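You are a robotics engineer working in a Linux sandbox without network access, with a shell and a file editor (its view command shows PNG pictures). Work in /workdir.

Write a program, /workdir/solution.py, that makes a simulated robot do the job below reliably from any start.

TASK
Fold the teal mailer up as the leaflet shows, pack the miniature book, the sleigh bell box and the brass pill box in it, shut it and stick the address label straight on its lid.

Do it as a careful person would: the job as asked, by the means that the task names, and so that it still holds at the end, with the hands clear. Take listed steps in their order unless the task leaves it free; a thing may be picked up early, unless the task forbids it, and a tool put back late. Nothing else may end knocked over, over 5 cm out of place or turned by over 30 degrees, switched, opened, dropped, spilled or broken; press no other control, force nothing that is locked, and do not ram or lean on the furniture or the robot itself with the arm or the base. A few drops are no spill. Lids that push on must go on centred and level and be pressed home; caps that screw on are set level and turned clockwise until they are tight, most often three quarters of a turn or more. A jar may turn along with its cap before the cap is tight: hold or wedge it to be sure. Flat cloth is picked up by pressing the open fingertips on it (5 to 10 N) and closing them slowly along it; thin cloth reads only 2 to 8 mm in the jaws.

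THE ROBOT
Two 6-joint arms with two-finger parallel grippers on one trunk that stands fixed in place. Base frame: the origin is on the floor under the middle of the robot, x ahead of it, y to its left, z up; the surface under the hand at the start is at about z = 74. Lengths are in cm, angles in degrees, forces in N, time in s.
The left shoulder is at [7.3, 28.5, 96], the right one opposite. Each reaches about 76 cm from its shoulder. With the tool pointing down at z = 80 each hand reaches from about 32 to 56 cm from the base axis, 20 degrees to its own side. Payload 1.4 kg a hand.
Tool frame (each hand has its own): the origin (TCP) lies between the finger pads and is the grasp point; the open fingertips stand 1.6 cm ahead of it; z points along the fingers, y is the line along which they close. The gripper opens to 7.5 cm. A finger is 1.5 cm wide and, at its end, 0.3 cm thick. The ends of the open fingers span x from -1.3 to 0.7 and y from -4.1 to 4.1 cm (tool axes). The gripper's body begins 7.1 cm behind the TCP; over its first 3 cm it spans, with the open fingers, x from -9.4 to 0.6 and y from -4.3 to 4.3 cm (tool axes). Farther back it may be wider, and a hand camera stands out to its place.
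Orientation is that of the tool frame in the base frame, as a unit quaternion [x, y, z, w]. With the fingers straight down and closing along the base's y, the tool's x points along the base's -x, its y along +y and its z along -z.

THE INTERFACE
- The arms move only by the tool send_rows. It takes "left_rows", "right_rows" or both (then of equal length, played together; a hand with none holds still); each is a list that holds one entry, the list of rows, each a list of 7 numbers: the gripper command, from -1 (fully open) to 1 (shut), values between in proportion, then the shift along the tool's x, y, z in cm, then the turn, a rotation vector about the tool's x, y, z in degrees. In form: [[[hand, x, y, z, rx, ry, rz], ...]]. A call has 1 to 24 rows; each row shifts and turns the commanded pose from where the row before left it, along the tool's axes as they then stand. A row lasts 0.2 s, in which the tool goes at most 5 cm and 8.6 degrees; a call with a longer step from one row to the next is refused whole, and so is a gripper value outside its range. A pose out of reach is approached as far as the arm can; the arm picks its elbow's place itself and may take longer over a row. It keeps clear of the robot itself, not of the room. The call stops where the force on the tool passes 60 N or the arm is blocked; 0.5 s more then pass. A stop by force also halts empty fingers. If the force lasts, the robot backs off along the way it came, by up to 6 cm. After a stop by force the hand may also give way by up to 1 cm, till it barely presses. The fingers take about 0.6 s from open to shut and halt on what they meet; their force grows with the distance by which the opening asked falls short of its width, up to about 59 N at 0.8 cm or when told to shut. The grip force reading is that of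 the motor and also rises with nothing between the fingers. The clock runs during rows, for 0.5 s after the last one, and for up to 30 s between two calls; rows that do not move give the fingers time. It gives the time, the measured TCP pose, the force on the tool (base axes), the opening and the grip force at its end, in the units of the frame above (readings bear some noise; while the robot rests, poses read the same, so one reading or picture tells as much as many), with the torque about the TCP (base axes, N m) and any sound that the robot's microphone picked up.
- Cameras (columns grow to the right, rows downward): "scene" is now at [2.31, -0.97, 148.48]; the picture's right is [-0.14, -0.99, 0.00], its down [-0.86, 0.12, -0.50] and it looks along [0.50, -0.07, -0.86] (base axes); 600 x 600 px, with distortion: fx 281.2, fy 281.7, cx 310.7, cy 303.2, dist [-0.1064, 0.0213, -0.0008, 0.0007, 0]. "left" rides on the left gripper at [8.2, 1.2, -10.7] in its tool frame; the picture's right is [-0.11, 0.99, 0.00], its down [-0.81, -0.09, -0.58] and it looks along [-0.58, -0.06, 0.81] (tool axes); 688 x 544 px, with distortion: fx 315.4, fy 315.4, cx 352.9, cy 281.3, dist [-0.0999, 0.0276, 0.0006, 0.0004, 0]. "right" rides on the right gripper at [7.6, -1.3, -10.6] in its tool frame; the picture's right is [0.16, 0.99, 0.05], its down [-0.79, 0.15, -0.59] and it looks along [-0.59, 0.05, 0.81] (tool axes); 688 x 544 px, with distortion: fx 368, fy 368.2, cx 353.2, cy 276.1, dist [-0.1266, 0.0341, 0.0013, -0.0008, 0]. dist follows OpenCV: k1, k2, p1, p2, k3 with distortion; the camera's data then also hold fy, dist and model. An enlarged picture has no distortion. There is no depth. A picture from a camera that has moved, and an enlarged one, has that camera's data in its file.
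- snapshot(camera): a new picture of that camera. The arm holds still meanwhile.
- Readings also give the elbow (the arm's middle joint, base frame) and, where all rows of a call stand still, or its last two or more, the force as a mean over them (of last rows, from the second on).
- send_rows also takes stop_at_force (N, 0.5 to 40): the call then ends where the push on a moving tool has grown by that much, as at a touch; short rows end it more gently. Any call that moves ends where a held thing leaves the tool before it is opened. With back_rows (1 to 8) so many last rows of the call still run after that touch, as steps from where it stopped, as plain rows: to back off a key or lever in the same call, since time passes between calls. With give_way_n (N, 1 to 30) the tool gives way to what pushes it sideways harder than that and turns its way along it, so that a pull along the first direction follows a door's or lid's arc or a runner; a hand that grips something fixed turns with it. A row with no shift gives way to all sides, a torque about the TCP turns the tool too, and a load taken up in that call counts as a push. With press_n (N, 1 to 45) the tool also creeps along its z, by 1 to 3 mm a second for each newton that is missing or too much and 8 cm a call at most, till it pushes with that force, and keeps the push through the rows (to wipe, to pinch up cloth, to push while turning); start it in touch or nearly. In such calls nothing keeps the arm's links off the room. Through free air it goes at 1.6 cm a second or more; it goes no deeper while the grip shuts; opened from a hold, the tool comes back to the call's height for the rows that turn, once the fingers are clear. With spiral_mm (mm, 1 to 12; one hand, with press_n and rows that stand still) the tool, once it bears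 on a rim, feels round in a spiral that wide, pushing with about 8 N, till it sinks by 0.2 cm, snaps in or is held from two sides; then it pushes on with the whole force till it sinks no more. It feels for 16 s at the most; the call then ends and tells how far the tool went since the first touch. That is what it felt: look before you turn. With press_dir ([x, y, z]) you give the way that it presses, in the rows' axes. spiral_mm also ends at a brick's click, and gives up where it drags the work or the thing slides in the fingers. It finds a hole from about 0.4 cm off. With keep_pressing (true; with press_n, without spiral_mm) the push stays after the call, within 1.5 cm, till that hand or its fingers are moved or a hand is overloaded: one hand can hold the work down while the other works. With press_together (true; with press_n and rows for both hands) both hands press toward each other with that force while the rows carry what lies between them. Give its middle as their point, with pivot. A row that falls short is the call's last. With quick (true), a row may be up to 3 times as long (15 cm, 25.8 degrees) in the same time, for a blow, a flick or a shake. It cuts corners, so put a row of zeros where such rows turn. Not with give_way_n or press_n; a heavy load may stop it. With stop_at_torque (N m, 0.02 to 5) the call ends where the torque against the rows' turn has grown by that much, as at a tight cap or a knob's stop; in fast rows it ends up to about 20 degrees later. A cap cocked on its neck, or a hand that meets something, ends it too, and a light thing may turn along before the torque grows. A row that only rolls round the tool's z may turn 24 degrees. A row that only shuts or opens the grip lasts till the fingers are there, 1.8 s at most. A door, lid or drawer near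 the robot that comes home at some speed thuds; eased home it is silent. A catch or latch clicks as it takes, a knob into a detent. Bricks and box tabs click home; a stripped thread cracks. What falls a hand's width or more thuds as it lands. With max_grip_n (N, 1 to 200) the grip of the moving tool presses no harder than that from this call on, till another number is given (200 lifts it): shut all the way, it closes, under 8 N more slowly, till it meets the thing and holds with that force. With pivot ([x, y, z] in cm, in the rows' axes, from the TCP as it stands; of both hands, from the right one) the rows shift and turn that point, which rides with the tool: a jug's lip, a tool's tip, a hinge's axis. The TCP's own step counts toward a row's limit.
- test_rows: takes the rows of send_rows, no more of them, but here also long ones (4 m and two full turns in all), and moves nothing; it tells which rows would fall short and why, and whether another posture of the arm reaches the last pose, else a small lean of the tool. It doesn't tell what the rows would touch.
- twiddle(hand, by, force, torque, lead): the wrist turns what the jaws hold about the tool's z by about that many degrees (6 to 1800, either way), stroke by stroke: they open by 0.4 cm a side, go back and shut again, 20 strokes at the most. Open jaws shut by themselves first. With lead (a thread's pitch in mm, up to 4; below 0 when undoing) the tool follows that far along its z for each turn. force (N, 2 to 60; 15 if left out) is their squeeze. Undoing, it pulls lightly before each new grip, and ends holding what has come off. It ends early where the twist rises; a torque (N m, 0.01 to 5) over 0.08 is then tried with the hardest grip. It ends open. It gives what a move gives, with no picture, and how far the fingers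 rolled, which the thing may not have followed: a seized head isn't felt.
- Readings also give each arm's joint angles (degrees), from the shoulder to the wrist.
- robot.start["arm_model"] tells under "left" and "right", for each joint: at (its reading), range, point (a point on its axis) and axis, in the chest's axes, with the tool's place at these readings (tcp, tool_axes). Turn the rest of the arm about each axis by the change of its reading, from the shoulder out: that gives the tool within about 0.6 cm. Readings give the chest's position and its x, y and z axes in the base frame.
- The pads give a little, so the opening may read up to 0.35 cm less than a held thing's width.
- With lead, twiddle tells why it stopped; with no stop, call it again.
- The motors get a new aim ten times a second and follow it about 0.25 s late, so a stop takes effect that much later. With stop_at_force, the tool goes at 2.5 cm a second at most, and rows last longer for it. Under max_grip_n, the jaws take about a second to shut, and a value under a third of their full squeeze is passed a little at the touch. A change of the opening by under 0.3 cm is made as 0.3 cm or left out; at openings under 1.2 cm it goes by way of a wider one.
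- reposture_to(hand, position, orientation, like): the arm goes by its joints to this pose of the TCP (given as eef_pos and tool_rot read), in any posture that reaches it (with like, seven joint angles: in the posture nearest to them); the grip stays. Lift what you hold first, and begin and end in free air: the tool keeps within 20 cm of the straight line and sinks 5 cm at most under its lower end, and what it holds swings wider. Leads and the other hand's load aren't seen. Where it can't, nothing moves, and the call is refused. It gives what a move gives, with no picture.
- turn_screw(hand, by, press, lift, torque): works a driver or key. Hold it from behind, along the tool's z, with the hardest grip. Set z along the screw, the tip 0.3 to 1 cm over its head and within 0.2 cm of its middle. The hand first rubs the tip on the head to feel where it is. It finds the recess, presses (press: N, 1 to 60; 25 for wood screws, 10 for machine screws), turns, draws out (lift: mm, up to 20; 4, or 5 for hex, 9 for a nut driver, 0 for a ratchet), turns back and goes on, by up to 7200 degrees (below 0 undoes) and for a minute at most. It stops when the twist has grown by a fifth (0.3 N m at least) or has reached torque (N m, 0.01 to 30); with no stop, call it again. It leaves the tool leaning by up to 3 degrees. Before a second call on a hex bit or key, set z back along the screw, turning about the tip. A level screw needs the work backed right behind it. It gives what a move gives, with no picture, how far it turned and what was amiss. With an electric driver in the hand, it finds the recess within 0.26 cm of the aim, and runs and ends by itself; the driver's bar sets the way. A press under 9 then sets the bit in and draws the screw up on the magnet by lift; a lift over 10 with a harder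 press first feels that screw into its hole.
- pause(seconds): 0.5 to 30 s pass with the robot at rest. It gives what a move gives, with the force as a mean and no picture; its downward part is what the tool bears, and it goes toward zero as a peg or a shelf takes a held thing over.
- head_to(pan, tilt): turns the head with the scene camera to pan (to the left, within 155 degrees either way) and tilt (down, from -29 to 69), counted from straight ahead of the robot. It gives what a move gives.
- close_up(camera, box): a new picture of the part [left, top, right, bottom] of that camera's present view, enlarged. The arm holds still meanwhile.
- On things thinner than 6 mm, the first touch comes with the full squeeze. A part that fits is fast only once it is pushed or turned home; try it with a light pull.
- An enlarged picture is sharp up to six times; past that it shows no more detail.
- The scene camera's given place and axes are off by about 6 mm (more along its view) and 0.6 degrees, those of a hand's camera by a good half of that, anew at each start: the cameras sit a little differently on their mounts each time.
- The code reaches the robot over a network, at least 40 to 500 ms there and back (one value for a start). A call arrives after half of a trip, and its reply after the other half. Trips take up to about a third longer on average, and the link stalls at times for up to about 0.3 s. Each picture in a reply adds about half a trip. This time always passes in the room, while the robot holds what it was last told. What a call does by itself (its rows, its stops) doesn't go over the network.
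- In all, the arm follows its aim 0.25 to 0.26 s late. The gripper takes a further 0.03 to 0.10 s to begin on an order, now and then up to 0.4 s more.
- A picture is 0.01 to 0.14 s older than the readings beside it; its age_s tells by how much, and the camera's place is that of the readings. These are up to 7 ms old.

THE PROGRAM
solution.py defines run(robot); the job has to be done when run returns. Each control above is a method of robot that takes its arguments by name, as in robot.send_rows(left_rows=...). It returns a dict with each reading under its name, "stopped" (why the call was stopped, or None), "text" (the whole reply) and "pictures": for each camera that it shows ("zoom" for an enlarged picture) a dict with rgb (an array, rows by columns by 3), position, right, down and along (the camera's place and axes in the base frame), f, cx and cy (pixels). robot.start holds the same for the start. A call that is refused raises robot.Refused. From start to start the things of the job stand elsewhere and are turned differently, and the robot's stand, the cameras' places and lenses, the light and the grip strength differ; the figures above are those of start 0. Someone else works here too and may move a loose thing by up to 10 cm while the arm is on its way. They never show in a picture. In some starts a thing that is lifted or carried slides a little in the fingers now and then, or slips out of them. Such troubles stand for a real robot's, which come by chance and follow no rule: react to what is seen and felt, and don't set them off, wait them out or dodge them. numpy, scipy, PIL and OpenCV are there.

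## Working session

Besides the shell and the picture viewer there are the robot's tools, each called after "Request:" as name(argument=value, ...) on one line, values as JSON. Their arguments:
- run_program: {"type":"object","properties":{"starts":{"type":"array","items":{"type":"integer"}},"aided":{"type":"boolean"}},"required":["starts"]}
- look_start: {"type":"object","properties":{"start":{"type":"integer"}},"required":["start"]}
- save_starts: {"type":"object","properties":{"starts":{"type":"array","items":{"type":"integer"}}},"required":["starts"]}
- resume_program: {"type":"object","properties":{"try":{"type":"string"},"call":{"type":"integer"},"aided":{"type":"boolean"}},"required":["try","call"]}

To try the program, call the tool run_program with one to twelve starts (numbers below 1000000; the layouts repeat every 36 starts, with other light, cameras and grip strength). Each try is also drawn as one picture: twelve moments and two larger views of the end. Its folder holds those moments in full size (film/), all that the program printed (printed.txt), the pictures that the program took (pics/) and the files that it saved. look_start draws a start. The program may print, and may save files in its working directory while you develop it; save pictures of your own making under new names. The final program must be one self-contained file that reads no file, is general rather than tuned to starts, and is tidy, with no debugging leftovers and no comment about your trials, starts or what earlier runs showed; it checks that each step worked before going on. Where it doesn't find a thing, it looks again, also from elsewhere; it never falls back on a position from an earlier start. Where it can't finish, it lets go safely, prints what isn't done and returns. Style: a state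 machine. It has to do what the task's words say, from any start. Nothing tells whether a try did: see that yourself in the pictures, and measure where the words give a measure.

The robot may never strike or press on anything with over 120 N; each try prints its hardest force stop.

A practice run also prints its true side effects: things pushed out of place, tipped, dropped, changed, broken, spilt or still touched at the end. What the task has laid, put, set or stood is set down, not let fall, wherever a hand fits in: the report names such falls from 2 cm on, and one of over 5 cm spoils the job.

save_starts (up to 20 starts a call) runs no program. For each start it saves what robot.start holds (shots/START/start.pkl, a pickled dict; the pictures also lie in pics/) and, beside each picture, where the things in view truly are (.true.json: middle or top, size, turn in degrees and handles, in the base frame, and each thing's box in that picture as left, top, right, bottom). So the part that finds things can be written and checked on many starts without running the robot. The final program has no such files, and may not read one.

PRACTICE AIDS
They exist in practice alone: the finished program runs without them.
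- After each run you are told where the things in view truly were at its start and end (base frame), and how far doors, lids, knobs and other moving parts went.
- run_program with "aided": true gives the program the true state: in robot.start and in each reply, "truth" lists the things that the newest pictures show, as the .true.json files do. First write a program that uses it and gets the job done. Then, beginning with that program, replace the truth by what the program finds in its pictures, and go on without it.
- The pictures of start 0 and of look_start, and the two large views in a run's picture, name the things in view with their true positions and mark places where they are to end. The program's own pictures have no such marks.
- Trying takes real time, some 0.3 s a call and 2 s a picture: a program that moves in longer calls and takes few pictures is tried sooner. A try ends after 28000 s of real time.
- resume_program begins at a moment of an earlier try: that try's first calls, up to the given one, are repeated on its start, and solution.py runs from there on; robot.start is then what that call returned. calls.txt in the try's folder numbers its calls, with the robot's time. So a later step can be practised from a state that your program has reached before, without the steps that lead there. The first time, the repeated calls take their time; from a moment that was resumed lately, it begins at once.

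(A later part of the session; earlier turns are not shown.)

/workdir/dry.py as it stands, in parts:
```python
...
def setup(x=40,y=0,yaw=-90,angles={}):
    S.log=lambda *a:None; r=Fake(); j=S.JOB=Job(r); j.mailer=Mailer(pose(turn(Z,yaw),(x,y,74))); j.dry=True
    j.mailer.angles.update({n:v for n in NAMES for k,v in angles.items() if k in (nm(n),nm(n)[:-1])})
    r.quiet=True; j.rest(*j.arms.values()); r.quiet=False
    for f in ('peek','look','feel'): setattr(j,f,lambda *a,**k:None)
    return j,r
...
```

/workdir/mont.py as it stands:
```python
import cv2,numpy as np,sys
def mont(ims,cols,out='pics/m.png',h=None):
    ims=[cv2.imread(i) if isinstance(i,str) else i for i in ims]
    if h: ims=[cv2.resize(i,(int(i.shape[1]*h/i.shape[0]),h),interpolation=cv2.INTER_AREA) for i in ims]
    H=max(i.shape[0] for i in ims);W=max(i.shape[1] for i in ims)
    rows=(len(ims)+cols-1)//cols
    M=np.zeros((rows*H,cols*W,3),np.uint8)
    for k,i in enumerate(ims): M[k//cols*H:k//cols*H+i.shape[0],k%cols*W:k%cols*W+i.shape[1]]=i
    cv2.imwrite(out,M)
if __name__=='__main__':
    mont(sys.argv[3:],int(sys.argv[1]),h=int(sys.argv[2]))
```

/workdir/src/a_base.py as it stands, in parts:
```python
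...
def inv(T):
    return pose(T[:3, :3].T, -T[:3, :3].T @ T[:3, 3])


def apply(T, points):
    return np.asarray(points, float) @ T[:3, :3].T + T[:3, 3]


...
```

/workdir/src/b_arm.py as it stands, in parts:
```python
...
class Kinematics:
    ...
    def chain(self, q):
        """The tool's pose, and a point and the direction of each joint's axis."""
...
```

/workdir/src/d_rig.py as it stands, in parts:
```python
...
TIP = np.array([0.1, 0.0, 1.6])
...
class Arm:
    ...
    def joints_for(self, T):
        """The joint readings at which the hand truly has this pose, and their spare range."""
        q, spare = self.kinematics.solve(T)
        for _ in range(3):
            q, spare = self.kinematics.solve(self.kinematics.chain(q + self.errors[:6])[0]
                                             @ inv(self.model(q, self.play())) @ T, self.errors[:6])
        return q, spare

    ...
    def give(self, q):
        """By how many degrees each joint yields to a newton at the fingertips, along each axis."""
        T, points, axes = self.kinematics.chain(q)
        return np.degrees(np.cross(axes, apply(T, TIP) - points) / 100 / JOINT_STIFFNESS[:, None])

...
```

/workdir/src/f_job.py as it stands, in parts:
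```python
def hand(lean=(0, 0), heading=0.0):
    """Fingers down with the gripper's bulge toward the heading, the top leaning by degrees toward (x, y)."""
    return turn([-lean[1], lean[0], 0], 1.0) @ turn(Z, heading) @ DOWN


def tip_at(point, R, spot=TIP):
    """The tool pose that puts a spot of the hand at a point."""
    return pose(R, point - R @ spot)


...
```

```bash
cd /workdir && cat lx && ./lx 086_start6 8 175 210
```

```text
#!/bin/bash
# lx run_start [from [to [width]]] : compact log by call numbers
cd /workdir; awk -v a=${2:-0} -v b=${3:-9999} '{n=substr($1,2)+0} n>=a && n<=b' runs/$1/log.txt | grep -v ' miss \[' | grep -vE 'LOOK \[[^]]*\] [-0-9.]+  [0-9]|anchor' | sed -E 's/\| true.*@/@/; s/ +/ /g; s/\[ /[/g' | cut -c1-${4:-150}
[8] {'tray': (array([38.4, -26.7]), 80), 'carton': (array([64.8, 42.5]), 45)} 0.52 [(38.2, -26.2, 73.8, -101.0, 0)]
[8] label [37.39 44.18 80.49] -67.0 0.68 [(37.2, 44.4, 80.6, -67.0, 0)]
[9] STATE calibrate the left arm 
[39] 10 camera [-0.38 -0.02 0.41] zeros [0.2 -0.3 -0.7 -2.8 1. -0.7]
[42] STATE calibrate the right arm 
[73] 9 camera [0.25 0.31 -0.1 ] zeros [0.1 0.6 0. 2.7 -0.3 0.5]
[76] STATE lay the blank ready 
[77] goal [39.5 5. ] -90.0
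[77] drag [(np.float64(0.2), [array([-15.4 , -6.55]), array([10.5 , 12.45])]), (np.float64(0.8), [array([-15.4 , -6.55]), array([9.25, 23.3 ])]), (np.float64(0.0), [array([15.4 , -6.55]), array([-9.25, 23.3 ])]
[81] hooked @43.9,19.7,171 | [-15.2 -5.1 0.4] [2.1 1.3 -4.5] 2.61
[82] drag | [-8.3 -7.1 0.7] [2.9 -0.3 -5. ] 2.61 | [-3.9 25.9 0.5] [-2.6 0.1 -4.1] 2.61
[90] drag [(np.float64(0.3), [array([-15.4 , -6.55]), array([10.5 , 12.45])]), (np.float64(0.8), [array([-15.4 , -6.55]), array([9.25, 23.3 ])]), (np.float64(-0.4), [array([15.4 , -6.55]), array([-9.25, 23.3 ])
[94] hooked @43.6,19.7,171 | [-14.9 -5. 0.4] [2. 1.4 -4.6] 2.61
[95] drag | [-8.5 -7.1 0.7] [3.2 -0.3 -4.7] 2.61 | [-3.8 25.8 0.5] [-2.4 0.2 -4. ] 2.61
[103] drag [(np.float64(0.3), [array([-15.4 , -6.55]), array([10.5 , 12.45])]), (np.float64(0.8), [array([-15.4 , -6.55]), array([9.25, 23.3 ])]), (np.float64(-0.2), [array([15.4 , -6.55]), array([-9.25, 23.3 ]
[107] hooked @43.4,19.7,172 | [-14.8 -4.9 0.4] [1.8 1.5 -4.7] 2.61
[108] drag | [-8.6 -7. 0.6] [3.2 -0.4 -4.5] 2.61 | [-4.1 26. 0.6] [-1.7 0.4 -3.2] 2.61
[116] drag [(np.float64(0.3), [array([-15.4 , -6.55]), array([10.5 , 12.45])]), (np.float64(0.8), [array([-15.4 , -6.55]), array([9.25, 23.3 ])]), (np.float64(-0.0), [array([15.4 , -6.55]), array([-9.25, 23.3 ]
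[120] hooked @43.1,19.7,173 | [-14.8 -5.1 0.3] [1.6 1.5 -4.7] 2.58
[121] drag | [-8.5 -7. 0.7] [3. -0.3 -5.1] 2.61 | [-3.7 25.9 0.6] [-2.6 0.2 -4.1] 2.61
[129] drag [(np.float64(0.4), [array([-15.4 , -6.55]), array([10.5 , 12.45])]), (np.float64(0.8), [array([-15.4 , -6.55]), array([9.25, 23.3 ])]), (np.float64(0.1), [array([15.4 , -6.55]), array([-9.25, 23.3 ])
[133] hooked @42.7,19.8,174 | [-14.5 -4.9 0.4] [1.8 1.5 -4.9] 2.61
[134] drag | [-8.6 -6.9 0.6] [3. -0.2 -4.8] 2.61 | [-3.6 26. 0.6] [-2.4 0.2 -4.1] 2.61
[142] drag [(np.float64(0.4), [array([-15.4 , -6.55]), array([10.5 , 12.45])]), (np.float64(0.9), [array([-15.4 , -6.55]), array([9.25, 23.3 ])]), (np.float64(0.1), [array([15.4 , -6.55]), array([-9.25, 23.3 ])
[146] hooked @42.4,19.8,175 | [-14.6 -5. 0.3] [1.4 1.5 -5. ] 2.58
[147] drag | [-8.7 -6.9 0.6] [3.3 -0.4 -4.5] 2.61 | [-3.4 26. 0.5] [-2.7 0.1 -4.4] 2.61
[155] drag [(np.float64(0.4), [array([-15.4 , -6.55]), array([10.5 , 12.45])]), (np.float64(0.9), [array([-15.4 , -6.55]), array([9.25, 23.3 ])]), (np.float64(-0.0), [array([15.4 , -6.55]), array([-9.25, 23.3 ]
[159] hooked @42.2,19.8,176 | [-14.7 -5.4 0.3] [1.5 2. -5. ] 2.58
[160] drag | [-9.4 -7.4 0.4] [4.9 -0.1 -2.1] 2.61 | [-3.7 26.2 0.5] [-1.9 0.4 -3.6] 2.61
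[166] drag [(np.float64(0.7), [array([-15.4 , -6.55]), array([10.5 , 12.45])]), (np.float64(-2.2), [array([-15.4 , -6.55]), array([15.4 , 6.55])]), (np.float64(1.0), [array([-15.4 , -6.55]), array([9.25, 23.3 ]
[170] hooked @37.4,18.7,-174 | [-14.7 -5.4 0.4] [1.5 1.8 -5.3] 2.58
[171] drag | [-10.8 -7.5 0.4] [4.8 0.2 -2. ] 2.61 | [-2.8 26. 0.4] [-3.1 0.7 -5. ] 2.61
```

```bash
cd /workdir && ./lx 086_start30 76 135 190; echo; ./lx 086_start20 76 150 190
```

```text
[76] STATE lay the blank ready 
[77] goal [43. 12.] -90.0
[77] drag [(np.float64(-4.9), [array([-10.5 , 12.45]), array([10.5 , 12.45])]), (np.float64(-6.6), [array([-15.4 , -6.55]), array([10.5 , 12.45])]), (np.float64(0.8), [array([-15.4 , -6.55])
[81] hooked @46.1,15.8,-75 | [-13.8 6.2 0.2] [1.5 -0.8 -4.6] 2.64
[82] drag | [-7.8 5.2 0.4] [1.8 -0.6 -5.1] 2.67 | [14.7 -12.8 -0. ] [-0.2 -1.2 -2.7] 2.64
[89] STATE lift the lid's wing 
[90] LOOK [43.3 11.5] -89.3 front=-0 back=0 Wr=-1 426/430 @43.5,11.8,-89
[96] down | [12.1 18.8 0.8] [-0.9 0.7 -1.8] 5.54
[97] touch | [10.9 18.7 1. ] [-2.7 0.4 -2.8] 5.54
[98] pushed | [9.3 17.7 1.3] [-10. 2.5 -2.1] 5.6
[101] pry False @44.0,11.2,-87 | [4.5 14.6 1.5] [0.4 -0.7 -0.1] 5.54
[105] down | [11.9 18.8 1. ] [-0.9 1.7 -2.4] 5.54
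[106] touch | [10.8 18.5 1. ] [-3. 0.9 -3.2] 5.54
[107] pushed | [6.2 17.7 2.3] [-9.4 2.5 -1.7] 5.54
[110] pry False @44.4,10.8,-85 | [2.9 14.1 1.5] [0.6 -0.8 -1.8] 5.51
[112] TROUBLE ['lift_wing:1289', 'pry:1169'] a panel does not come up from the table
[117] STATE lay the blank ready 
[118] goal [43. 12.] -90.0
[118] drag [(np.float64(1.4), [array([-10.5 , 12.45]), array([10.5 , 12.45])]), (np.float64(0.5), [array([-15.4 , -6.55]), array([10.5 , 12.45])]), (np.float64(0.9), [array([-15.4 , -6.55]),
[122] hooked @43.9,10.9,-85 | [-9.9 13. 0.1] [3.7 -0.3 -4.3] 2.61
[123] drag | [-9.7 12.8 0.1] [2.3 1.1 -4.9] 2.61 | [7.5 11. 0.2] [-1.5 -1.9 -3.9] 2.61
[130] STATE lift the lid's wing 1
[131] LOOK [43.1 10.8] -88.5 front=-0 back=0 Wr=-1 427/430 @43.3,11.1,-88

[76] goal [43. 2.37] -90.0
[76] drag [(np.float64(1.4), [array([-10.5 , 12.45]), array([10.5 , 12.45])]), (np.float64(0.3), [array([-15.4 , -6.55]), array([10.5 , 12.45])]), (np.float64(0.7), [array([-15.4 , -6.55]), 
[80] hooked @45.1,-0.3,-69 | [-9.2 12.6 0.3] [2.8 1. -5. ] 2.63
[81] drag | [-5.8 13.4 0.4] [4.8 2.8 -6.5] 2.66 | [9.8 8.4 0.7] [-0.8 -3.2 -3.1] 2.63
[88] STATE lift the lid's wing 
[89] LOOK [43. 3.] -88.5 front=-1 back=0 Wr=-1 422/430 @43.3,2.1,-89
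[95] down | [12.2 18.6 1. ] [-0.3 0.7 -2.6] 5.54
[96] touch | [11.3 18.5 0.9] [-3.2 1.7 -4. ] 5.54
[97] pushed | [10.8 18.5 1. ] [-10.9 1.4 -2. ] 5.62
[100] pry False @43.3,2.1,-89 | [4. 15.5 2. ] [0.3 -0.2 0. ] 5.54
[104] down | [12.3 18.8 0.9] [-0.1 0.8 -2.3] 5.54
[105] touch | [11.3 18.8 0.9] [-3.1 1. -3.3] 5.54
[106] pushed | [10.7 18.8 1. ] [-13.5 1.2 -1.7] 5.62
[109] pry True Wr=4 @43.3,2.1,-89 | [10.7 18.7 1.2] [-10.9 -3.8 -1.1] 5.62
[115] LOOK [43. 3.] -88.5 Wr=-1 518/526 @43.2,2.1,-89
[116] STATE lay the blank ready 
[117] goal [42.96 3.12] -90.0
[118] STATE lift the lid's wing 1
[119] LOOK [43. 3.] -88.5 front=-1 back=0 Wr=-1 402/408 @43.2,2.1,-89
[125] down | [12.4 18.8 0.9] [-0.5 1.2 -2.5] 5.54
[126] touch | [11.3 18.8 0.9] [-3.2 0.9 -3.4] 5.54
[127] pushed | [10.8 18.8 1.1] [-11. 0.9 -1.6] 5.62
[130] pry True Wr=13 @43.2,2.1,-89 | [10.7 18.8 2.1] [-9.6 -3. -1. ] 5.62
[136] LOOK [43. 3.] -88.5 Wr=3 516/526 @43.2,2.1,-89
[137] STATE lay the blank ready 
[138] goal [42.95 3.12] -90.0
[139] STATE lift the lid's wing 2
[140] LOOK [43. 3.] -88.5 front=-0 back=0 Wr=3 402/409 @43.2,2.1,-89
[146] down | [12.4 18.6 0.9] [-0.5 1. -2.5] 5.54
[147] touch | [11.2 18.6 0.9] [-3.3 1.4 -3.6] 5.54
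[148] pushed | [10.8 18.6 1. ] [-10.9 1.5 -2. ] 5.62
```

```bash
cd /workdir && sed -n '/def drag/,/def work_place/p' runs/075_start6/solution.py | grep -n "push\|both(\|friction" | head -14; tail -n 22 runs/075_start6/log.txt | cut -c1-170; sed -n '/^def _checkpoint/,/^import pickle/p' runs/075_start6/solution.py | tail -n +5 | head -40
```

```text
5:        friction = 0.3 * force / (math.hypot(*slide, 11 * spin) + 0.1)
10:            push = pull * friction * (slide + 11 ** 2 * spin * np.cross(Z, lever) / (lever @ lever)) - down * Z
11:            return Station(tip_at(T[:3, 3] + lever + (height + lift) * Z, turns[arm]), 0.0, push)
17:        def both(steps, speed):
27:        both([(0, 1.2)], 10)
28:        both([(0, 0), (0, -0.25, force)], 5)
29:        both([(t, -0.25, force, 1) for t in np.linspace(0, 1, 7)], 5)
33:            self.rig.move({arm: [Station(arm.aim, 0.0, arm.push + 1.6 * np.clip(short[arm], -1, 1))] * 3 for arm in turns})
34:        both([(1, -0.25, force), (1, 1)], 3)
35:        both([(1, 8)], 12)
[76] STATE lay the blank ready 
[80] drag | [ 0.5 -5.7  0.4] [-2.   4.8 -9.8] 0.0 | [-1.6 10.7  0.3] [-0.6  4.1 -4.8] 0.0
[86] LOOK [43.9 19.5] 170.6  461/468 | true  @43.9,19.6,171
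[90] drag | [ 2.8 -7.4  0.4] [ 3.1  0.1 -5.1] 0.0 | [0.3 7.9 0.4] [ 3.5  1.4 -4.9] 0.0
[96] LOOK [43.9 19.5] 170.6  458/467 | true  @43.9,19.6,171
[100] drag | [-2.9 -8.3  0.4] [ -4.4  -0.4 -10.7] 0.0 | [-4.7  6.8  0.2] [-4.5 -1.  -8.2] 0.0
[107] LOOK [44.  19.5] 170.6  459/469 | true  @43.9,19.6,171
[111] drag | [ 0.6 -5.7  0.4] [ -2.6   7.1 -18. ] 0.0 | [-1.4 10.9 -0.1] [ -0.7   7.  -11.5] 0.0
[117] LOOK [44.  19.5] 170.6  460/468 | true  @43.9,19.6,171
[117] Traceback (most recent call last):
  File "solution.py", line 2034, in run
    job.run(full(state), full(STOP) or None)
  File "solution.py", line 1939, in run
    passed = states[name].action()
  File "solution.py", line 1967, in _pb
    1/0
ZeroDivisionError: division by zero
def _pb(self):
    for d, f in (((0, -4, 0), 6), ((-2.5, 0, 0), 6), ((5, 0, 0), 6), ((0, -4, 0), 14)):
        self.drag(pose(p=d) @ self.mailer.T, self.mailer.T[:3, :3].T @ (-8 * Y), force=f)
    1/0
Job.place_blank = _pb


import pickle, traceback, time, glob
```

```bash
cd /workdir && ./lx 086_start34 76 420 170 | grep -v "drag \[(\|goal" | head -90
```

```text
[80] hooked @33.9,-9.7,-120 | [-9.8 12.9 0.2] [3.1 0.1 -4.5] 2.55
[81] drag | [-12.5 13. 0.3] [-4.6 -0.1 -3.2] 2.52 | [8.9 14.1 0.2] [-14.7 9.1 -25.4] 2.55
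[93] hooked @36.0,-8.9,-115 | [-9.6 12.9 0.1] [2.9 -0.2 -4.3] 2.55
[94] drag | [-11. 13. 0.2] [-3.1 -2.2 -2. ] 2.55 | [8.3 14.2 0.3] [-11.4 9.3 -21.4] 2.58
[106] hooked @37.5,-8.7,-111 | [-9.6 12.8 0.1] [2.9 0.2 -4.5] 2.55
[107] drag | [-10.3 12.9 0.2] [-1.7 -3.8 -1.3] 2.55 | [9.2 13.9 0.3] [-10.2 8.8 -18.9] 2.58
[117] hooked @38.8,-8.8,-108 | [-9.8 12.9 0.1] [3.2 0. -4.5] 2.58
[118] drag | [-10.2 12.8 0.2] [-1. -6. -0.6] 2.55 | [9.1 13.9 0.3] [-9. 7.4 -15.5] 2.58
[128] hooked @38.6,-8.9,-109 | [-9.7 12.9 0.1] [3.1 -0.1 -4.4] 2.58
[129] drag | [-10.1 12.8 0.2] [-0.9 -5.1 -0.8] 2.55 | [9.2 14. 0.4] [-9.2 7.1 -15.5] 2.58
[139] hooked @38.3,-8.9,-110 | [-9.6 12.9 0.2] [2.9 -0. -4.4] 2.55
[140] drag | [-10.2 12.9 0.3] [-1.3 -5. -0.9] 2.55 | [9. 14. 0.3] [-9.3 7.5 -16.3] 2.58
[150] hooked @38.5,-8.8,-109 | [-9.7 12.9 0.1] [3. -0.3 -4.2] 2.58
[151] drag | [-10.2 12.8 0.2] [-1. -5.1 -0.8] 2.55 | [9.1 13.9 0.4] [-9.2 7.2 -15.9] 2.58
[161] hooked @38.3,-8.8,-109 | [-9.7 13. 0.1] [3. -0.2 -4.2] 2.55
[162] drag | [-10.1 12.9 0.2] [-1.1 -4.6 -1.1] 2.55 | [9.1 13.9 0.4] [-9.3 7.4 -16.3] 2.58
[169] STATE lay the blank ready 1
[174] hooked @38.5,-8.7,-109 | [-9.7 13. 0.1] [2.8 -0.3 -4.1] 2.55
[175] drag | [-10.1 12.9 0.2] [-1. -5.7 -0.6] 2.55 | [9.1 13.7 0.3] [-9.1 7.6 -16.2] 2.58
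[185] hooked @38.3,-8.7,-110 | [-9.8 13. 0.1] [3.1 -0.4 -4.2] 2.55
[186] drag | [-10.2 13. 0.2] [-1.3 -5.7 -0.6] 2.55 | [7.9 13.2 0.3] [-8. 8.4 -16.3] 2.69
[196] hooked @39.5,-8.8,-107 | [-9.9 13.2 0.2] [3.1 -0.4 -4.1] 2.55
[197] drag | [-10. 12.7 0.2] [0.3 -6.8 -0.2] 2.58 | [8.2 12.8 0.3] [-6.7 6.8 -13.3] 2.69
[207] hooked @39.9,-8.8,-106 | [-9.9 13.2 0.2] [3.4 0.1 -4.5] 2.55
[208] drag | [-9.9 12.7 0.2] [1. -6.8 -0.2] 2.58 | [8.2 12.8 0.4] [-5.9 6. -11.9] 2.69
[218] hooked @40.2,-8.9,-105 | [-10. 13.2 0.2] [3.5 0. -4.5] 2.55
[219] drag | [-9.8 12.7 0.2] [1.1 -7.3 0. ] 2.58 | [9.3 13.3 0.4] [-7.1 4.7 -11.1] 2.58
[229] hooked @40.4,-8.9,-104 | [-9.7 13.2 0.1] [2.9 -0.1 -4.1] 2.55
[230] drag | [-9.7 12.6 0.2] [1.1 -7.4 0.1] 2.58 | [9.2 13.2 0.4] [-6.4 4.7 -10.7] 2.58
[240] hooked @40.5,-8.9,-104 | [-9.8 13. 0.2] [3. -0.3 -4.4] 2.58
[241] drag | [-9.7 12.7 0.2] [1.2 -7.9 0.3] 2.58 | [9.2 13.4 0.4] [-6.3 4.4 -10.2] 2.58
[251] hooked @40.5,-8.9,-104 | [-9.9 13.2 0.2] [3.3 -0.1 -4.4] 2.55
[252] drag | [-9.7 12.6 0.2] [1.9 -7.5 -0.1] 2.58 | [9.3 13.2 0.4] [-6.4 4.3 -10. ] 2.58
[259] STATE lay the blank ready 2
[264] hooked @40.6,-8.9,-104 | [-9.7 13.1 0.1] [2.9 0.1 -4.2] 2.55
[265] drag | [-9.7 12.7 0.2] [1.5 -6.3 -0.7] 2.58 | [9.3 13.4 0.4] [-6.4 5.1 -10.7] 2.58
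[275] hooked @40.7,-8.9,-104 | [-9.8 13.1 0.1] [3.4 -0.1 -4.3] 2.55
[276] drag | [-9.7 12.6 0.1] [1.8 -6.3 -0.7] 2.58 | [9.2 13.3 0.4] [-6.2 4.8 -10.5] 2.58
[286] hooked @40.7,-8.9,-103 | [-9.9 13.1 0.2] [3.5 0.1 -4.6] 2.55
[287] drag | [-9.7 12.7 0.2] [1.8 -6.4 -0.8] 2.58 | [9.1 13.4 0.4] [-5.9 4. -9.4] 2.58
[297] hooked @40.8,-8.8,-103 | [-10. 13.3 0.2] [3.4 -0.4 -4.2] 2.55
[298] drag | [-9.6 12.6 0.2] [2.2 -6.7 -0.7] 2.58 | [9.2 13.2 0.3] [-6. 4.4 -9.8] 2.58
[308] hooked @40.9,-8.7,-104 | [-9.9 13.1 0.2] [3.3 -0. -4.6] 2.55
[309] drag | [-9.6 12.6 0.2] [1.9 -7. -0.4] 2.58 | [8.2 12.6 0.4] [-4.5 4.8 -9.5] 2.65
[319] hooked @41.0,-8.8,-103 | [-10. 13.2 0.2] [3.4 -0.2 -4.3] 2.55
[320] drag | [-9.7 12.6 0.2] [2.1 -7. -0.6] 2.58 | [9.1 13.2 0.4] [-5.6 3.6 -9. ] 2.58
[327] STATE lift the lid's wing 
[328] LOOK [40.5 -8.7] -102.5 front=-1 back=1 Wr=0 431/438 @41.0,-8.8,-103
[334] down | [11.7 18.6 1. ] [-0.5 0.1 -2.4] 5.54
[335] touch | [11.4 18.6 0.9] [-4.2 0.8 -4.1] 5.58
[336] pushed | [10.9 18.6 1. ] [-11.9 0.8 -2.5] 5.64
[339] pry True Wr=20 @41.0,-8.8,-103 | [10.6 18.5 2.7] [-10.5 -3.3 -1.1] 5.61
[345] LOOK [40.5 -8.7] -102.5 Wr=5 506/523 @41.0,-8.8,-103
[346] STATE lay the blank ready 2
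[351] hooked Wr=5 @41.0,-8.8,-103 | [-9.9 13.1 0.1] [3.3 -0.1 -4.3] 2.58
[352] drag | [-9.7 12.7 0.3] [2. -5.9 -1.4] 2.62 | [9.2 13.3 0.3] [-5.8 4.8 -10. ] 2.62
[362] hooked Wr=4 @41.2,-8.8,-102 | [-10.1 13.1 0.1] [3.6 0.1 -4.5] 2.58
[363] drag | [-9.8 12.6 0.3] [2.8 -5.7 -1.6] 2.62 | [9.2 13.4 0.4] [-5.5 3.8 -8.8] 2.62
[373] hooked Wr=4 @41.3,-8.8,-102 | [-10.1 13.3 0.2] [3.6 0.5 -4.7] 2.58
[374] drag | [-9.7 12.7 0.3] [2.7 -5.9 -1.5] 2.62 | [9.2 13.3 0.4] [-5.2 3.8 -8.6] 2.62
[384] hooked Wr=4 @41.4,-8.8,-102 | [-9.9 13.2 0.2] [3.8 0.7 -4.8] 2.58
[385] drag | [-9.6 12.6 0.3] [2.9 -5.3 -1.8] 2.62 | [9.3 13.3 0.4] [-5.2 3.4 -8.4] 2.62
[395] hooked Wr=4 @41.5,-8.8,-102 | [-10.1 13.3 0.2] [3.7 0.5 -4.7] 2.58
[396] drag | [-9.8 12.6 0.3] [3.3 -4.9 -2. ] 2.62 | [9.2 13.2 0.4] [-4.9 3.7 -8.3] 2.62
[403] STATE lift the lid's wing 1
[404] LOOK [40.9 -8.7] -101.2 front=-1 back=1 Wr=4 429/436 @41.5,-8.8,-101
[410] down | [11.6 18.7 0.9] [-0.4 0.2 -2.2] 5.54
[411] touch | [11.3 18.7 0.9] [-4. 0.3 -3.5] 5.58
[412] pushed | [10.9 18.7 1. ] [-11.8 0.5 -1.9] 5.64
[415] pry True Wr=29 @41.5,-8.8,-101 | [10.3 18.6 3. ] [-10.2 -2.9 -2. ] 5.61
```

```bash
cd /workdir && python3 - <<'EOF'
from dry import *
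j,r=setup(); arm=j.rig.right
for rr in (25,32,40,48,54,60,66):
    out=[]
    for lean in (-20,-10,0,10,20,30):
        T=tip_at(np.array([6+rr,-30,74.1]),hand((-lean,0),0)); q,sp=arm.joints_for(T)
        if sp<2: out.append(f'{lean}:   -      '); continue
        _,P,A=arm.kinematics.chain(q); J=np.radians(np.cross(A,apply(T,TIP)-P)); C=J.T@arm.give(q); K=np.linalg.inv(C)
        out.append(f'{lean}: {K[0,0]:.1f} {K[2,0]/K[0,0]:.2f} {K[2,2]:.0f}')
    print(rr,' | '.join(out))
EOF
./lx 086_start34 420 700 170 | grep -v "drag\|goal\|hooked" | head -80
```

```text
25 -20: 1.7 0.80 6 | -10: 1.3 0.61 7 | 0: 1.1 -0.24 10 | 10: 1.4 -1.61 14 | 20: 2.9 -2.22 23 | 30: 7.7 -2.05 38
32 -20: 1.6 0.52 4 | -10: 1.3 0.28 5 | 0: 1.1 -0.35 6 | 10: 1.4 -1.20 9 | 20: 2.4 -1.67 12 | 30: 4.9 -1.67 18
40 -20:   -       | -10: 1.3 0.10 4 | 0: 1.2 -0.36 4 | 10: 1.4 -0.90 5 | 20: 2.1 -1.25 7 | 30: 3.7 -1.33 10
48 -20:   -       | -10:   -       | 0: 1.4 -0.29 3 | 10: 1.5 -0.69 4 | 20: 2.0 -0.97 5 | 30: 3.2 -1.07 6
54 -20:   -       | -10:   -       | 0:   -       | 10:   -       | 20: 2.0 -0.80 3 | 30: 3.0 -0.91 4
60 -20:   -       | -10:   -       | 0:   -       | 10:   -       | 20:   -       | 30: 2.8 -0.76 3
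66 -20:   -       | -10:   -       | 0:   -       | 10:   -       | 20:   -       | 30:   -      
[421] LOOK [40.9 -8.7] -101.2 Wr=11 507/521 @41.5,-8.8,-101
[422] STATE lay the blank ready 2
[468] STATE lift the lid's wing 2
[469] LOOK [41.2 -9.2] -99.5 front=-1 back=0 Wr=7 438/440 @41.8,-9.3,-100
[475] down | [11.7 18.7 1. ] [-0.3 -0.3 -2. ] 5.54
[476] touch | [11.3 18.7 0.9] [-3.7 0.7 -3.6] 5.58
[477] pushed | [10.8 18.8 0.9] [-11.8 0.6 -1.7] 5.61
[480] pry True Wr=39 @41.8,-9.3,-100 | [9.8 18.7 3.6] [-10. -1.7 -3.9] 5.61
[486] LOOK [41.2 -9.2] -99.5 Wr=17 521/525 @41.8,-9.3,-100
[487] STATE crease the front wall 
[495] pinched Wr=29 @41.8,-9.3,-100 | [11. 18.7 1.6] [1.9 -1.9 0.8] 0.24
[497] tipped front=42 back=7 Wr=28 @40.2,-9.1,-100 tilt43 | [10.8 9.6 18.4] [3.3 -4. 1.9] 0.27
[505] LOOK [42.1 -8.2] -102.2 front=19 Wr=18 419/427 @42.7,-8.4,-103
[506] STATE raise the front wall 
[515] over front=137 FEl=-5 FEr=-5 @42.7,-8.3,-103 | [2. -2.1 3.8] [-0.4 2.6 -4.2] 0.0
[521] LOOK [42.1 -8.2] -102.2 front=81 581/597 @42.6,-8.3,-103
[522] STATE raise the back wall 
[530] pinched front=82 Wr=29 @42.6,-8.3,-103 | [11. 18.8 1.7] [2.7 -2.5 1.2] 0.24
[532] 78 front=82 back=82 lid=3 Wr=16 @42.6,-8.3,-103 | [11.1 6.6 12.3] [3. -5.2 -0.6] 0.27
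[542] 139 Wr=-19 @42.0,-7.7,-113 | [10.5 -5.3 8.3] [11. -4.4 1.8] 0.24
[549] LOOK [43.1 -6.9] -110.6 front=81 back=79 Wr=3 557/575 back:0/8 @43.6,-7.0,-111
[550] STATE make room for the right ears 
[559] STATE fold the right ears in 
[577] LOOK [42.7 -10.6] -90.6 front=78 back=71 FEr=96 BEr=98 536/570 back:0/3 @43.2,-10.8,-91
[578] STATE make room for the left ears 
[587] STATE fold the left ears in 
[605] LOOK [42.6 -19.5] -83.7 front=74 back=65 FEl=83 BEl=91 550/604 back:4/17 @43.0,-19.7,-84
[606] STATE make room for the right side 
[615] STATE roll the right side over 
[616] LOOK [42.6 -11.9] -91.4 FEl=83 BEl=91 FEr=96 BEr=98 545/598 @43.0,-12.1,-92
[617] LOOK [42.6 -11.9] -91.4 Or=-1 Tr=2 Ir=3 546/598 @43.0,-12.1,-92
[623] down | [20.4 -0.1 0.6] [-0.1 -0.9 -0.9] 5.44
[624] touch | [20.2 -0.1 0.5] [-3.6 -0.8 -2.1] 5.47
[625] pushed | [20. -0. 0.5] [-9.1 -1. 0.2] 5.54
[628] pry True front=72 back=64 FEl=82 Tr=13 Ir=40 BEr=98 @43.0,-12.1,-92 | [17.6 -0.1 5.5] [-7.9 -0.9 -3.7] 5.51
[636] LOOK [42.6 -11.9] -91.3 front=72 back=64 Or=40 Tr=18 545/585 back:3/17 @43.0,-12.1,-92
[640] pressed FEl=61 BEl=69 Or=42 Ir=19 @43.0,-12.1,-92 tilt1 | [-11.3 -0.5 4.6] [2.1 -0.2 -13.9] 3.4
[643] LOOK [42.6 -11.9] -91.2 front=88 back=86 530/873 back:3/27 @43.0,-12.1,-92 tilt1
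[647] rolling FEl=58 BEl=67 Tr=55 Ir=52 FEr=97 BEr=98 @43.1,-12.1,-92 tilt2 | [8.5 -0.1 5.5] [0.1 -2.3 1.5] 7.51
[650] squeezed FEl=58 BEl=66 Tr=60 Ir=120 @43.1,-12.1,-92 | [9.5 0.2 2.3] [-0.5 -2. 1.7] 0.92
[659] TROUBLE ['first_side:1518', 'seat:1533', 'look:983'] the mailer is lost from sight
[662] STATE make room for the right side 
[665] TROUBLE ['slide_box:1553', 'work_place:1253', 'look:983'] the mailer is lost from sight
[668] STATE make room for the right side 1
[671] TROUBLE ['slide_box:1553', 'work_place:1253', 'look:983'] the mailer is lost from sight
[674] STATE make room for the right side 2
[677] TROUBLE ['slide_box:1553', 'work_place:1253', 'look:983'] the mailer is lost from sight
[680] STATE make room for the right side 3
[683] TROUBLE ['slide_box:1553', 'work_place:1253', 'look:983'] the mailer is lost from sight
[687] END cpu 52.66
```

```bash
cd /workdir && awk '{n=substr($1,2)+0} n>=643 && n<=659' runs/086_start34/log.txt | cut -c1-220; sed -n '644,657p' runs/086_start34/calls.txt | cut -c1-120; grep -h "squeezed\|rolling" runs/073_*/log.txt runs/06*/log.txt runs/07[0-2]*/log.txt | cut -c1-150 | head -20; ls runs/086_start34/p6[45]*.jpg; python3 mont.py 4 380 runs/086_start34/p643_r.jpg runs/086_start34/p647_s.jpg runs/086_start34/p650_s.jpg runs/086_start34/p658_s.jpg
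```

```text
[643] LOOK [ 42.6 -11.9] -91.2 front=88 back=86 530/873 back:3/27 | true FEl=61 BEl=69 Or=42 Ir=19 @43.0,-12.1,-92 tilt1
[647] rolling FEl=58 BEl=67 Tr=55 Ir=52 FEr=97 BEr=98 @43.1,-12.1,-92 tilt2 | [ 8.5 -0.1  5.5] [ 0.1 -2.3  1.5] 7.51
[650] squeezed FEl=58 BEl=66 Tr=60 Ir=120 @43.1,-12.1,-92 | [9.5 0.2 2.3] [-0.5 -2.   1.7] 0.92
[657] LOOK [ 41.9 -11.9] -92.7  2/497 | true front=83 back=83 Or=81 Tr=-5 Ir=122 @27.5,-40.4,-91 tilt21
[659] LOOK [ 33.  -29.9] -89.5  61/528 | true front=83 back=83 FEl=66 BEl=73 Or=80 Tr=-5 Ir=122 @27.5,-40.4,-91 tilt21
[659] TROUBLE ['first_side:1518', 'seat:1533', 'look:983'] the mailer is lost from sight
644 1522.1 s send_rows
645 1525.0 s send_rows
646 1527.1 s send_rows
647 1527.4 s close_up
648 1532.3 s send_rows
649 1535.4 s send_rows
650 1535.7 s close_up
651 1539.1 s send_rows
652 1543.7 s send_rows
653 1547.4 s send_rows
654 1548.8 s send_rows
655 1552.9 s send_rows
656 1556.0 s send_rows
657 1556.3 s close_up
[226] rolling Or=83 Ir=14 @42.4,0.2,-93 | [ 8.4 -0.   5.6] [ 1.3 -0.3 -0.4] 7.46
[229] squeezed Ir=77 @42.5,0.3,-92 tilt1 | [8.7 0.2 2.6] [ 1.8  0.9 -0.9] 2.07
[231] squeezed Tr=69 Ir=111 @42.5,0.4,-92 tilt1 | [9.  0.3 2.8] [ 1.3  1.6 -2.3] 1.34
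[233] squeezed Tr=70 Ir=110 @42.5,0.4,-92 | [9.3 0.2 2.6] [ 0.7  0.8 -1.3] 0.87
[274] rolling Ol=81 Il=12 @41.5,-5.3,-90 | [-8.2  0.1  5.7] [-1.1 -1.6 -0.1] 7.5
[277] squeezed Il=72 @41.5,-5.3,-90 | [-8.6  0.1  2.6] [-2.  -0.3  0. ] 2.12
[279] squeezed Il=77 @41.5,-5.3,-90 | [-8.7  0.1  2.6] [-2.  -0.3  0. ] 1.99
[281] squeezed Tl=71 Il=110 @41.5,-5.3,-90 | [-9.3  0.1  2.6] [-0.6  0.  -1. ] 0.88
[295] rolling FEl=113 BEl=103 Tr=82 Ir=14 @39.4,-3.6,-94 | [ 8.5 -0.1  5.7] [ 1.6 -0.6 -0.5] 7.5
[298] squeezed FEl=115 BEl=106 Tr=71 Ir=109 @39.5,-3.5,-95 | [ 9.4 -0.1  2.3] [ 0.9  0.4 -0.3] 0.9
[339] rolling Tl=82 Il=12 @39.9,-10.8,-89 | [-7.9 -0.2  5.9] [-1.2 -0.5 -1.4] 7.47
[342] squeezed Tl=69 Il=111 @39.9,-10.8,-90 | [-9.3 -0.2  2.6] [-0.6  0.2 -1. ] 0.9
runs/086_start34/p640_s.jpg
runs/086_start34/p641_s.jpg
runs/086_start34/p642_l.jpg
runs/086_start34/p643_r.jpg
runs/086_start34/p647_s.jpg
runs/086_start34/p650_s.jpg
runs/086_start34/p657_s.jpg
runs/086_start34/p658_s.jpg
runs/086_start34/p659_s.jpg
```

View /workdir/pics/m.png

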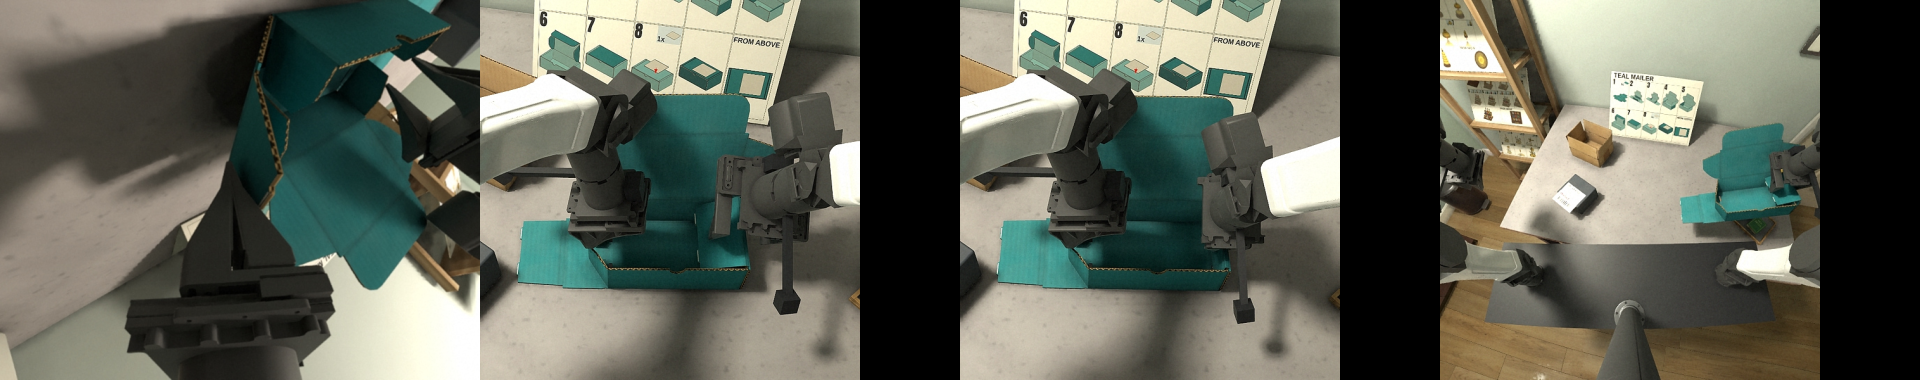

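```bash
cd /workdir && for f in runs/0[3-7]*/log.txt; do if grep -q "click" $f; then echo "== $f"; grep -B3 -A1 "heard" $f | grep -v "STATE\|LOOK\|^--" | cut -c1-140 | tail -n 9; fi; done | tail -n 75
```

```text
== runs/037_start15/log.txt
[319] gathered front=85 Ol=90 Tl=50 Il=63 FEl=90 BEl=90 Or=90 Tr=79 Ir=100 FEr=90 @40.5,-7.8,-90 | [-6.01 -0.52  6.44] [ 1.7 -0.7  0.7] 7.5 
[323] squeezed front=85 Ol=90 Tl=69 Il=111 FEl=90 BEl=90 Or=90 Tr=79 Ir=100 FEr=90 @40.5,-7.8,-90 | [-9.35 -0.4   1.84] [-1.7 -0.2  1.9] 0.9
[326] TEXT ['heard: click, click']
[328] leant front=86 back=86 Ol=90 Tl=80 Il=101 FEl=90 BEl=90 Ir=100 @40.6,-7.2,-88 | [-10.29  -0.92   1.58] [-2.6  0.5 -4.9] 1.45 [-9.7 22.
== runs/038_start15/log.txt
[328] 6 front=85 back=85 Ol=90 Tl=71 Il=109 FEl=90 BEl=90 Ir=100 @40.8,-8.7,-89 | [-8.55 -0.45  1.76] [-2.4  0.2 -4.3] 0.94 [-4.1 23.3]
[331] 9 front=85 back=85 Ol=90 Tl=72 Il=109 FEl=90 BEl=90 Ir=100 @41.0,-9.2,-88 | [-8.11 -0.45  1.82] [-3.9  0.5 -4.1] 0.95 [-5.3 23.1]
[334] leant front=85 back=84 Ol=90 Tl=79 Il=101 FEl=90 BEl=90 Ir=100 @40.4,-7.8,-89 | [-9.59 -0.99  1.35] [-1.8  0.3 -3.6] 1.39 [-8.5 22.4]
[335] TEXT ['heard: click, click']
[337] open front=87 back=87 Ol=90 Tl=80 Il=99 FEl=90 BEl=90 @40.2,-7.2,-89 | [-9.3  -0.36  8.88] [-0.1 -0.1  0.5] 5.0 [ 0.1 24.1]
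[347] topped front=88 back=88 Ol=90 Tl=95 Il=86 FEl=90 BEl=90 @40.3,-7.1,-90 | [-9.17 -1.    5.83] [ -0.1   0.5 -22.3] 0.0 [-3.7 18.8]
[350] off front=88 back=88 Ol=90 Tl=94 Il=86 FEl=90 BEl=90 @40.3,-7.0,-90 | [-9.1  -0.32 10.95] [ 0.2 -0.4 -0.1] 0.0 [-3.2 20. ]
[356] TEXT ['heard: click, click']
[358] topped front=89 back=89 Tl=94 Or=90 Tr=87 Ir=92 FEr=90 @40.3,-7.0,-90 | [ 9.16 -0.66  6.35] [  0.2   1.1 -10.7] 0.0 [ 3.1 18.5]
== runs/073_start15/log.txt
[231] squeezed Tr=69 Ir=111 @42.5,0.4,-92 tilt1 | [9.  0.3 2.8] [ 1.3  1.6 -2.3] 1.34
[233] squeezed Tr=70 Ir=110 @42.5,0.4,-92 | [9.3 0.2 2.6] [ 0.7  0.8 -1.3] 0.87
[243] TEXT ['heard: click, click']
[277] squeezed Il=72 @41.5,-5.3,-90 | [-8.6  0.1  2.6] [-2.  -0.3  0. ] 2.12
[279] squeezed Il=77 @41.5,-5.3,-90 | [-8.7  0.1  2.6] [-2.  -0.3  0. ] 1.99
[281] squeezed Tl=71 Il=110 @41.5,-5.3,-90 | [-9.3  0.1  2.6] [-0.6  0.  -1. ] 0.88
[285] TEXT ['heard: click, click']
== runs/073_start2/log.txt
[297] TEXT ['the left forearm leant on something, up to 12 N']
[298] squeezed FEl=115 BEl=106 Tr=71 Ir=109 @39.5,-3.5,-95 | [ 9.4 -0.1  2.3] [ 0.9  0.4 -0.3] 0.9
[299] TEXT ['the left forearm leant on something, up to 7 N']
[302] TEXT ['heard: click, click']
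[332] pry True Tl=39 Il=15 @39.9,-10.8,-89 | [-18.4  -0.2   5.6] [ 4.8 -0.3 -2.2] 3.07
[339] rolling Tl=82 Il=12 @39.9,-10.8,-89 | [-7.9 -0.2  5.9] [-1.2 -0.5 -1.4] 7.47
[342] squeezed Tl=69 Il=111 @39.9,-10.8,-90 | [-9.3 -0.2  2.6] [-0.6  0.2 -1. ] 0.9
[346] TEXT ['heard: click, click']
```

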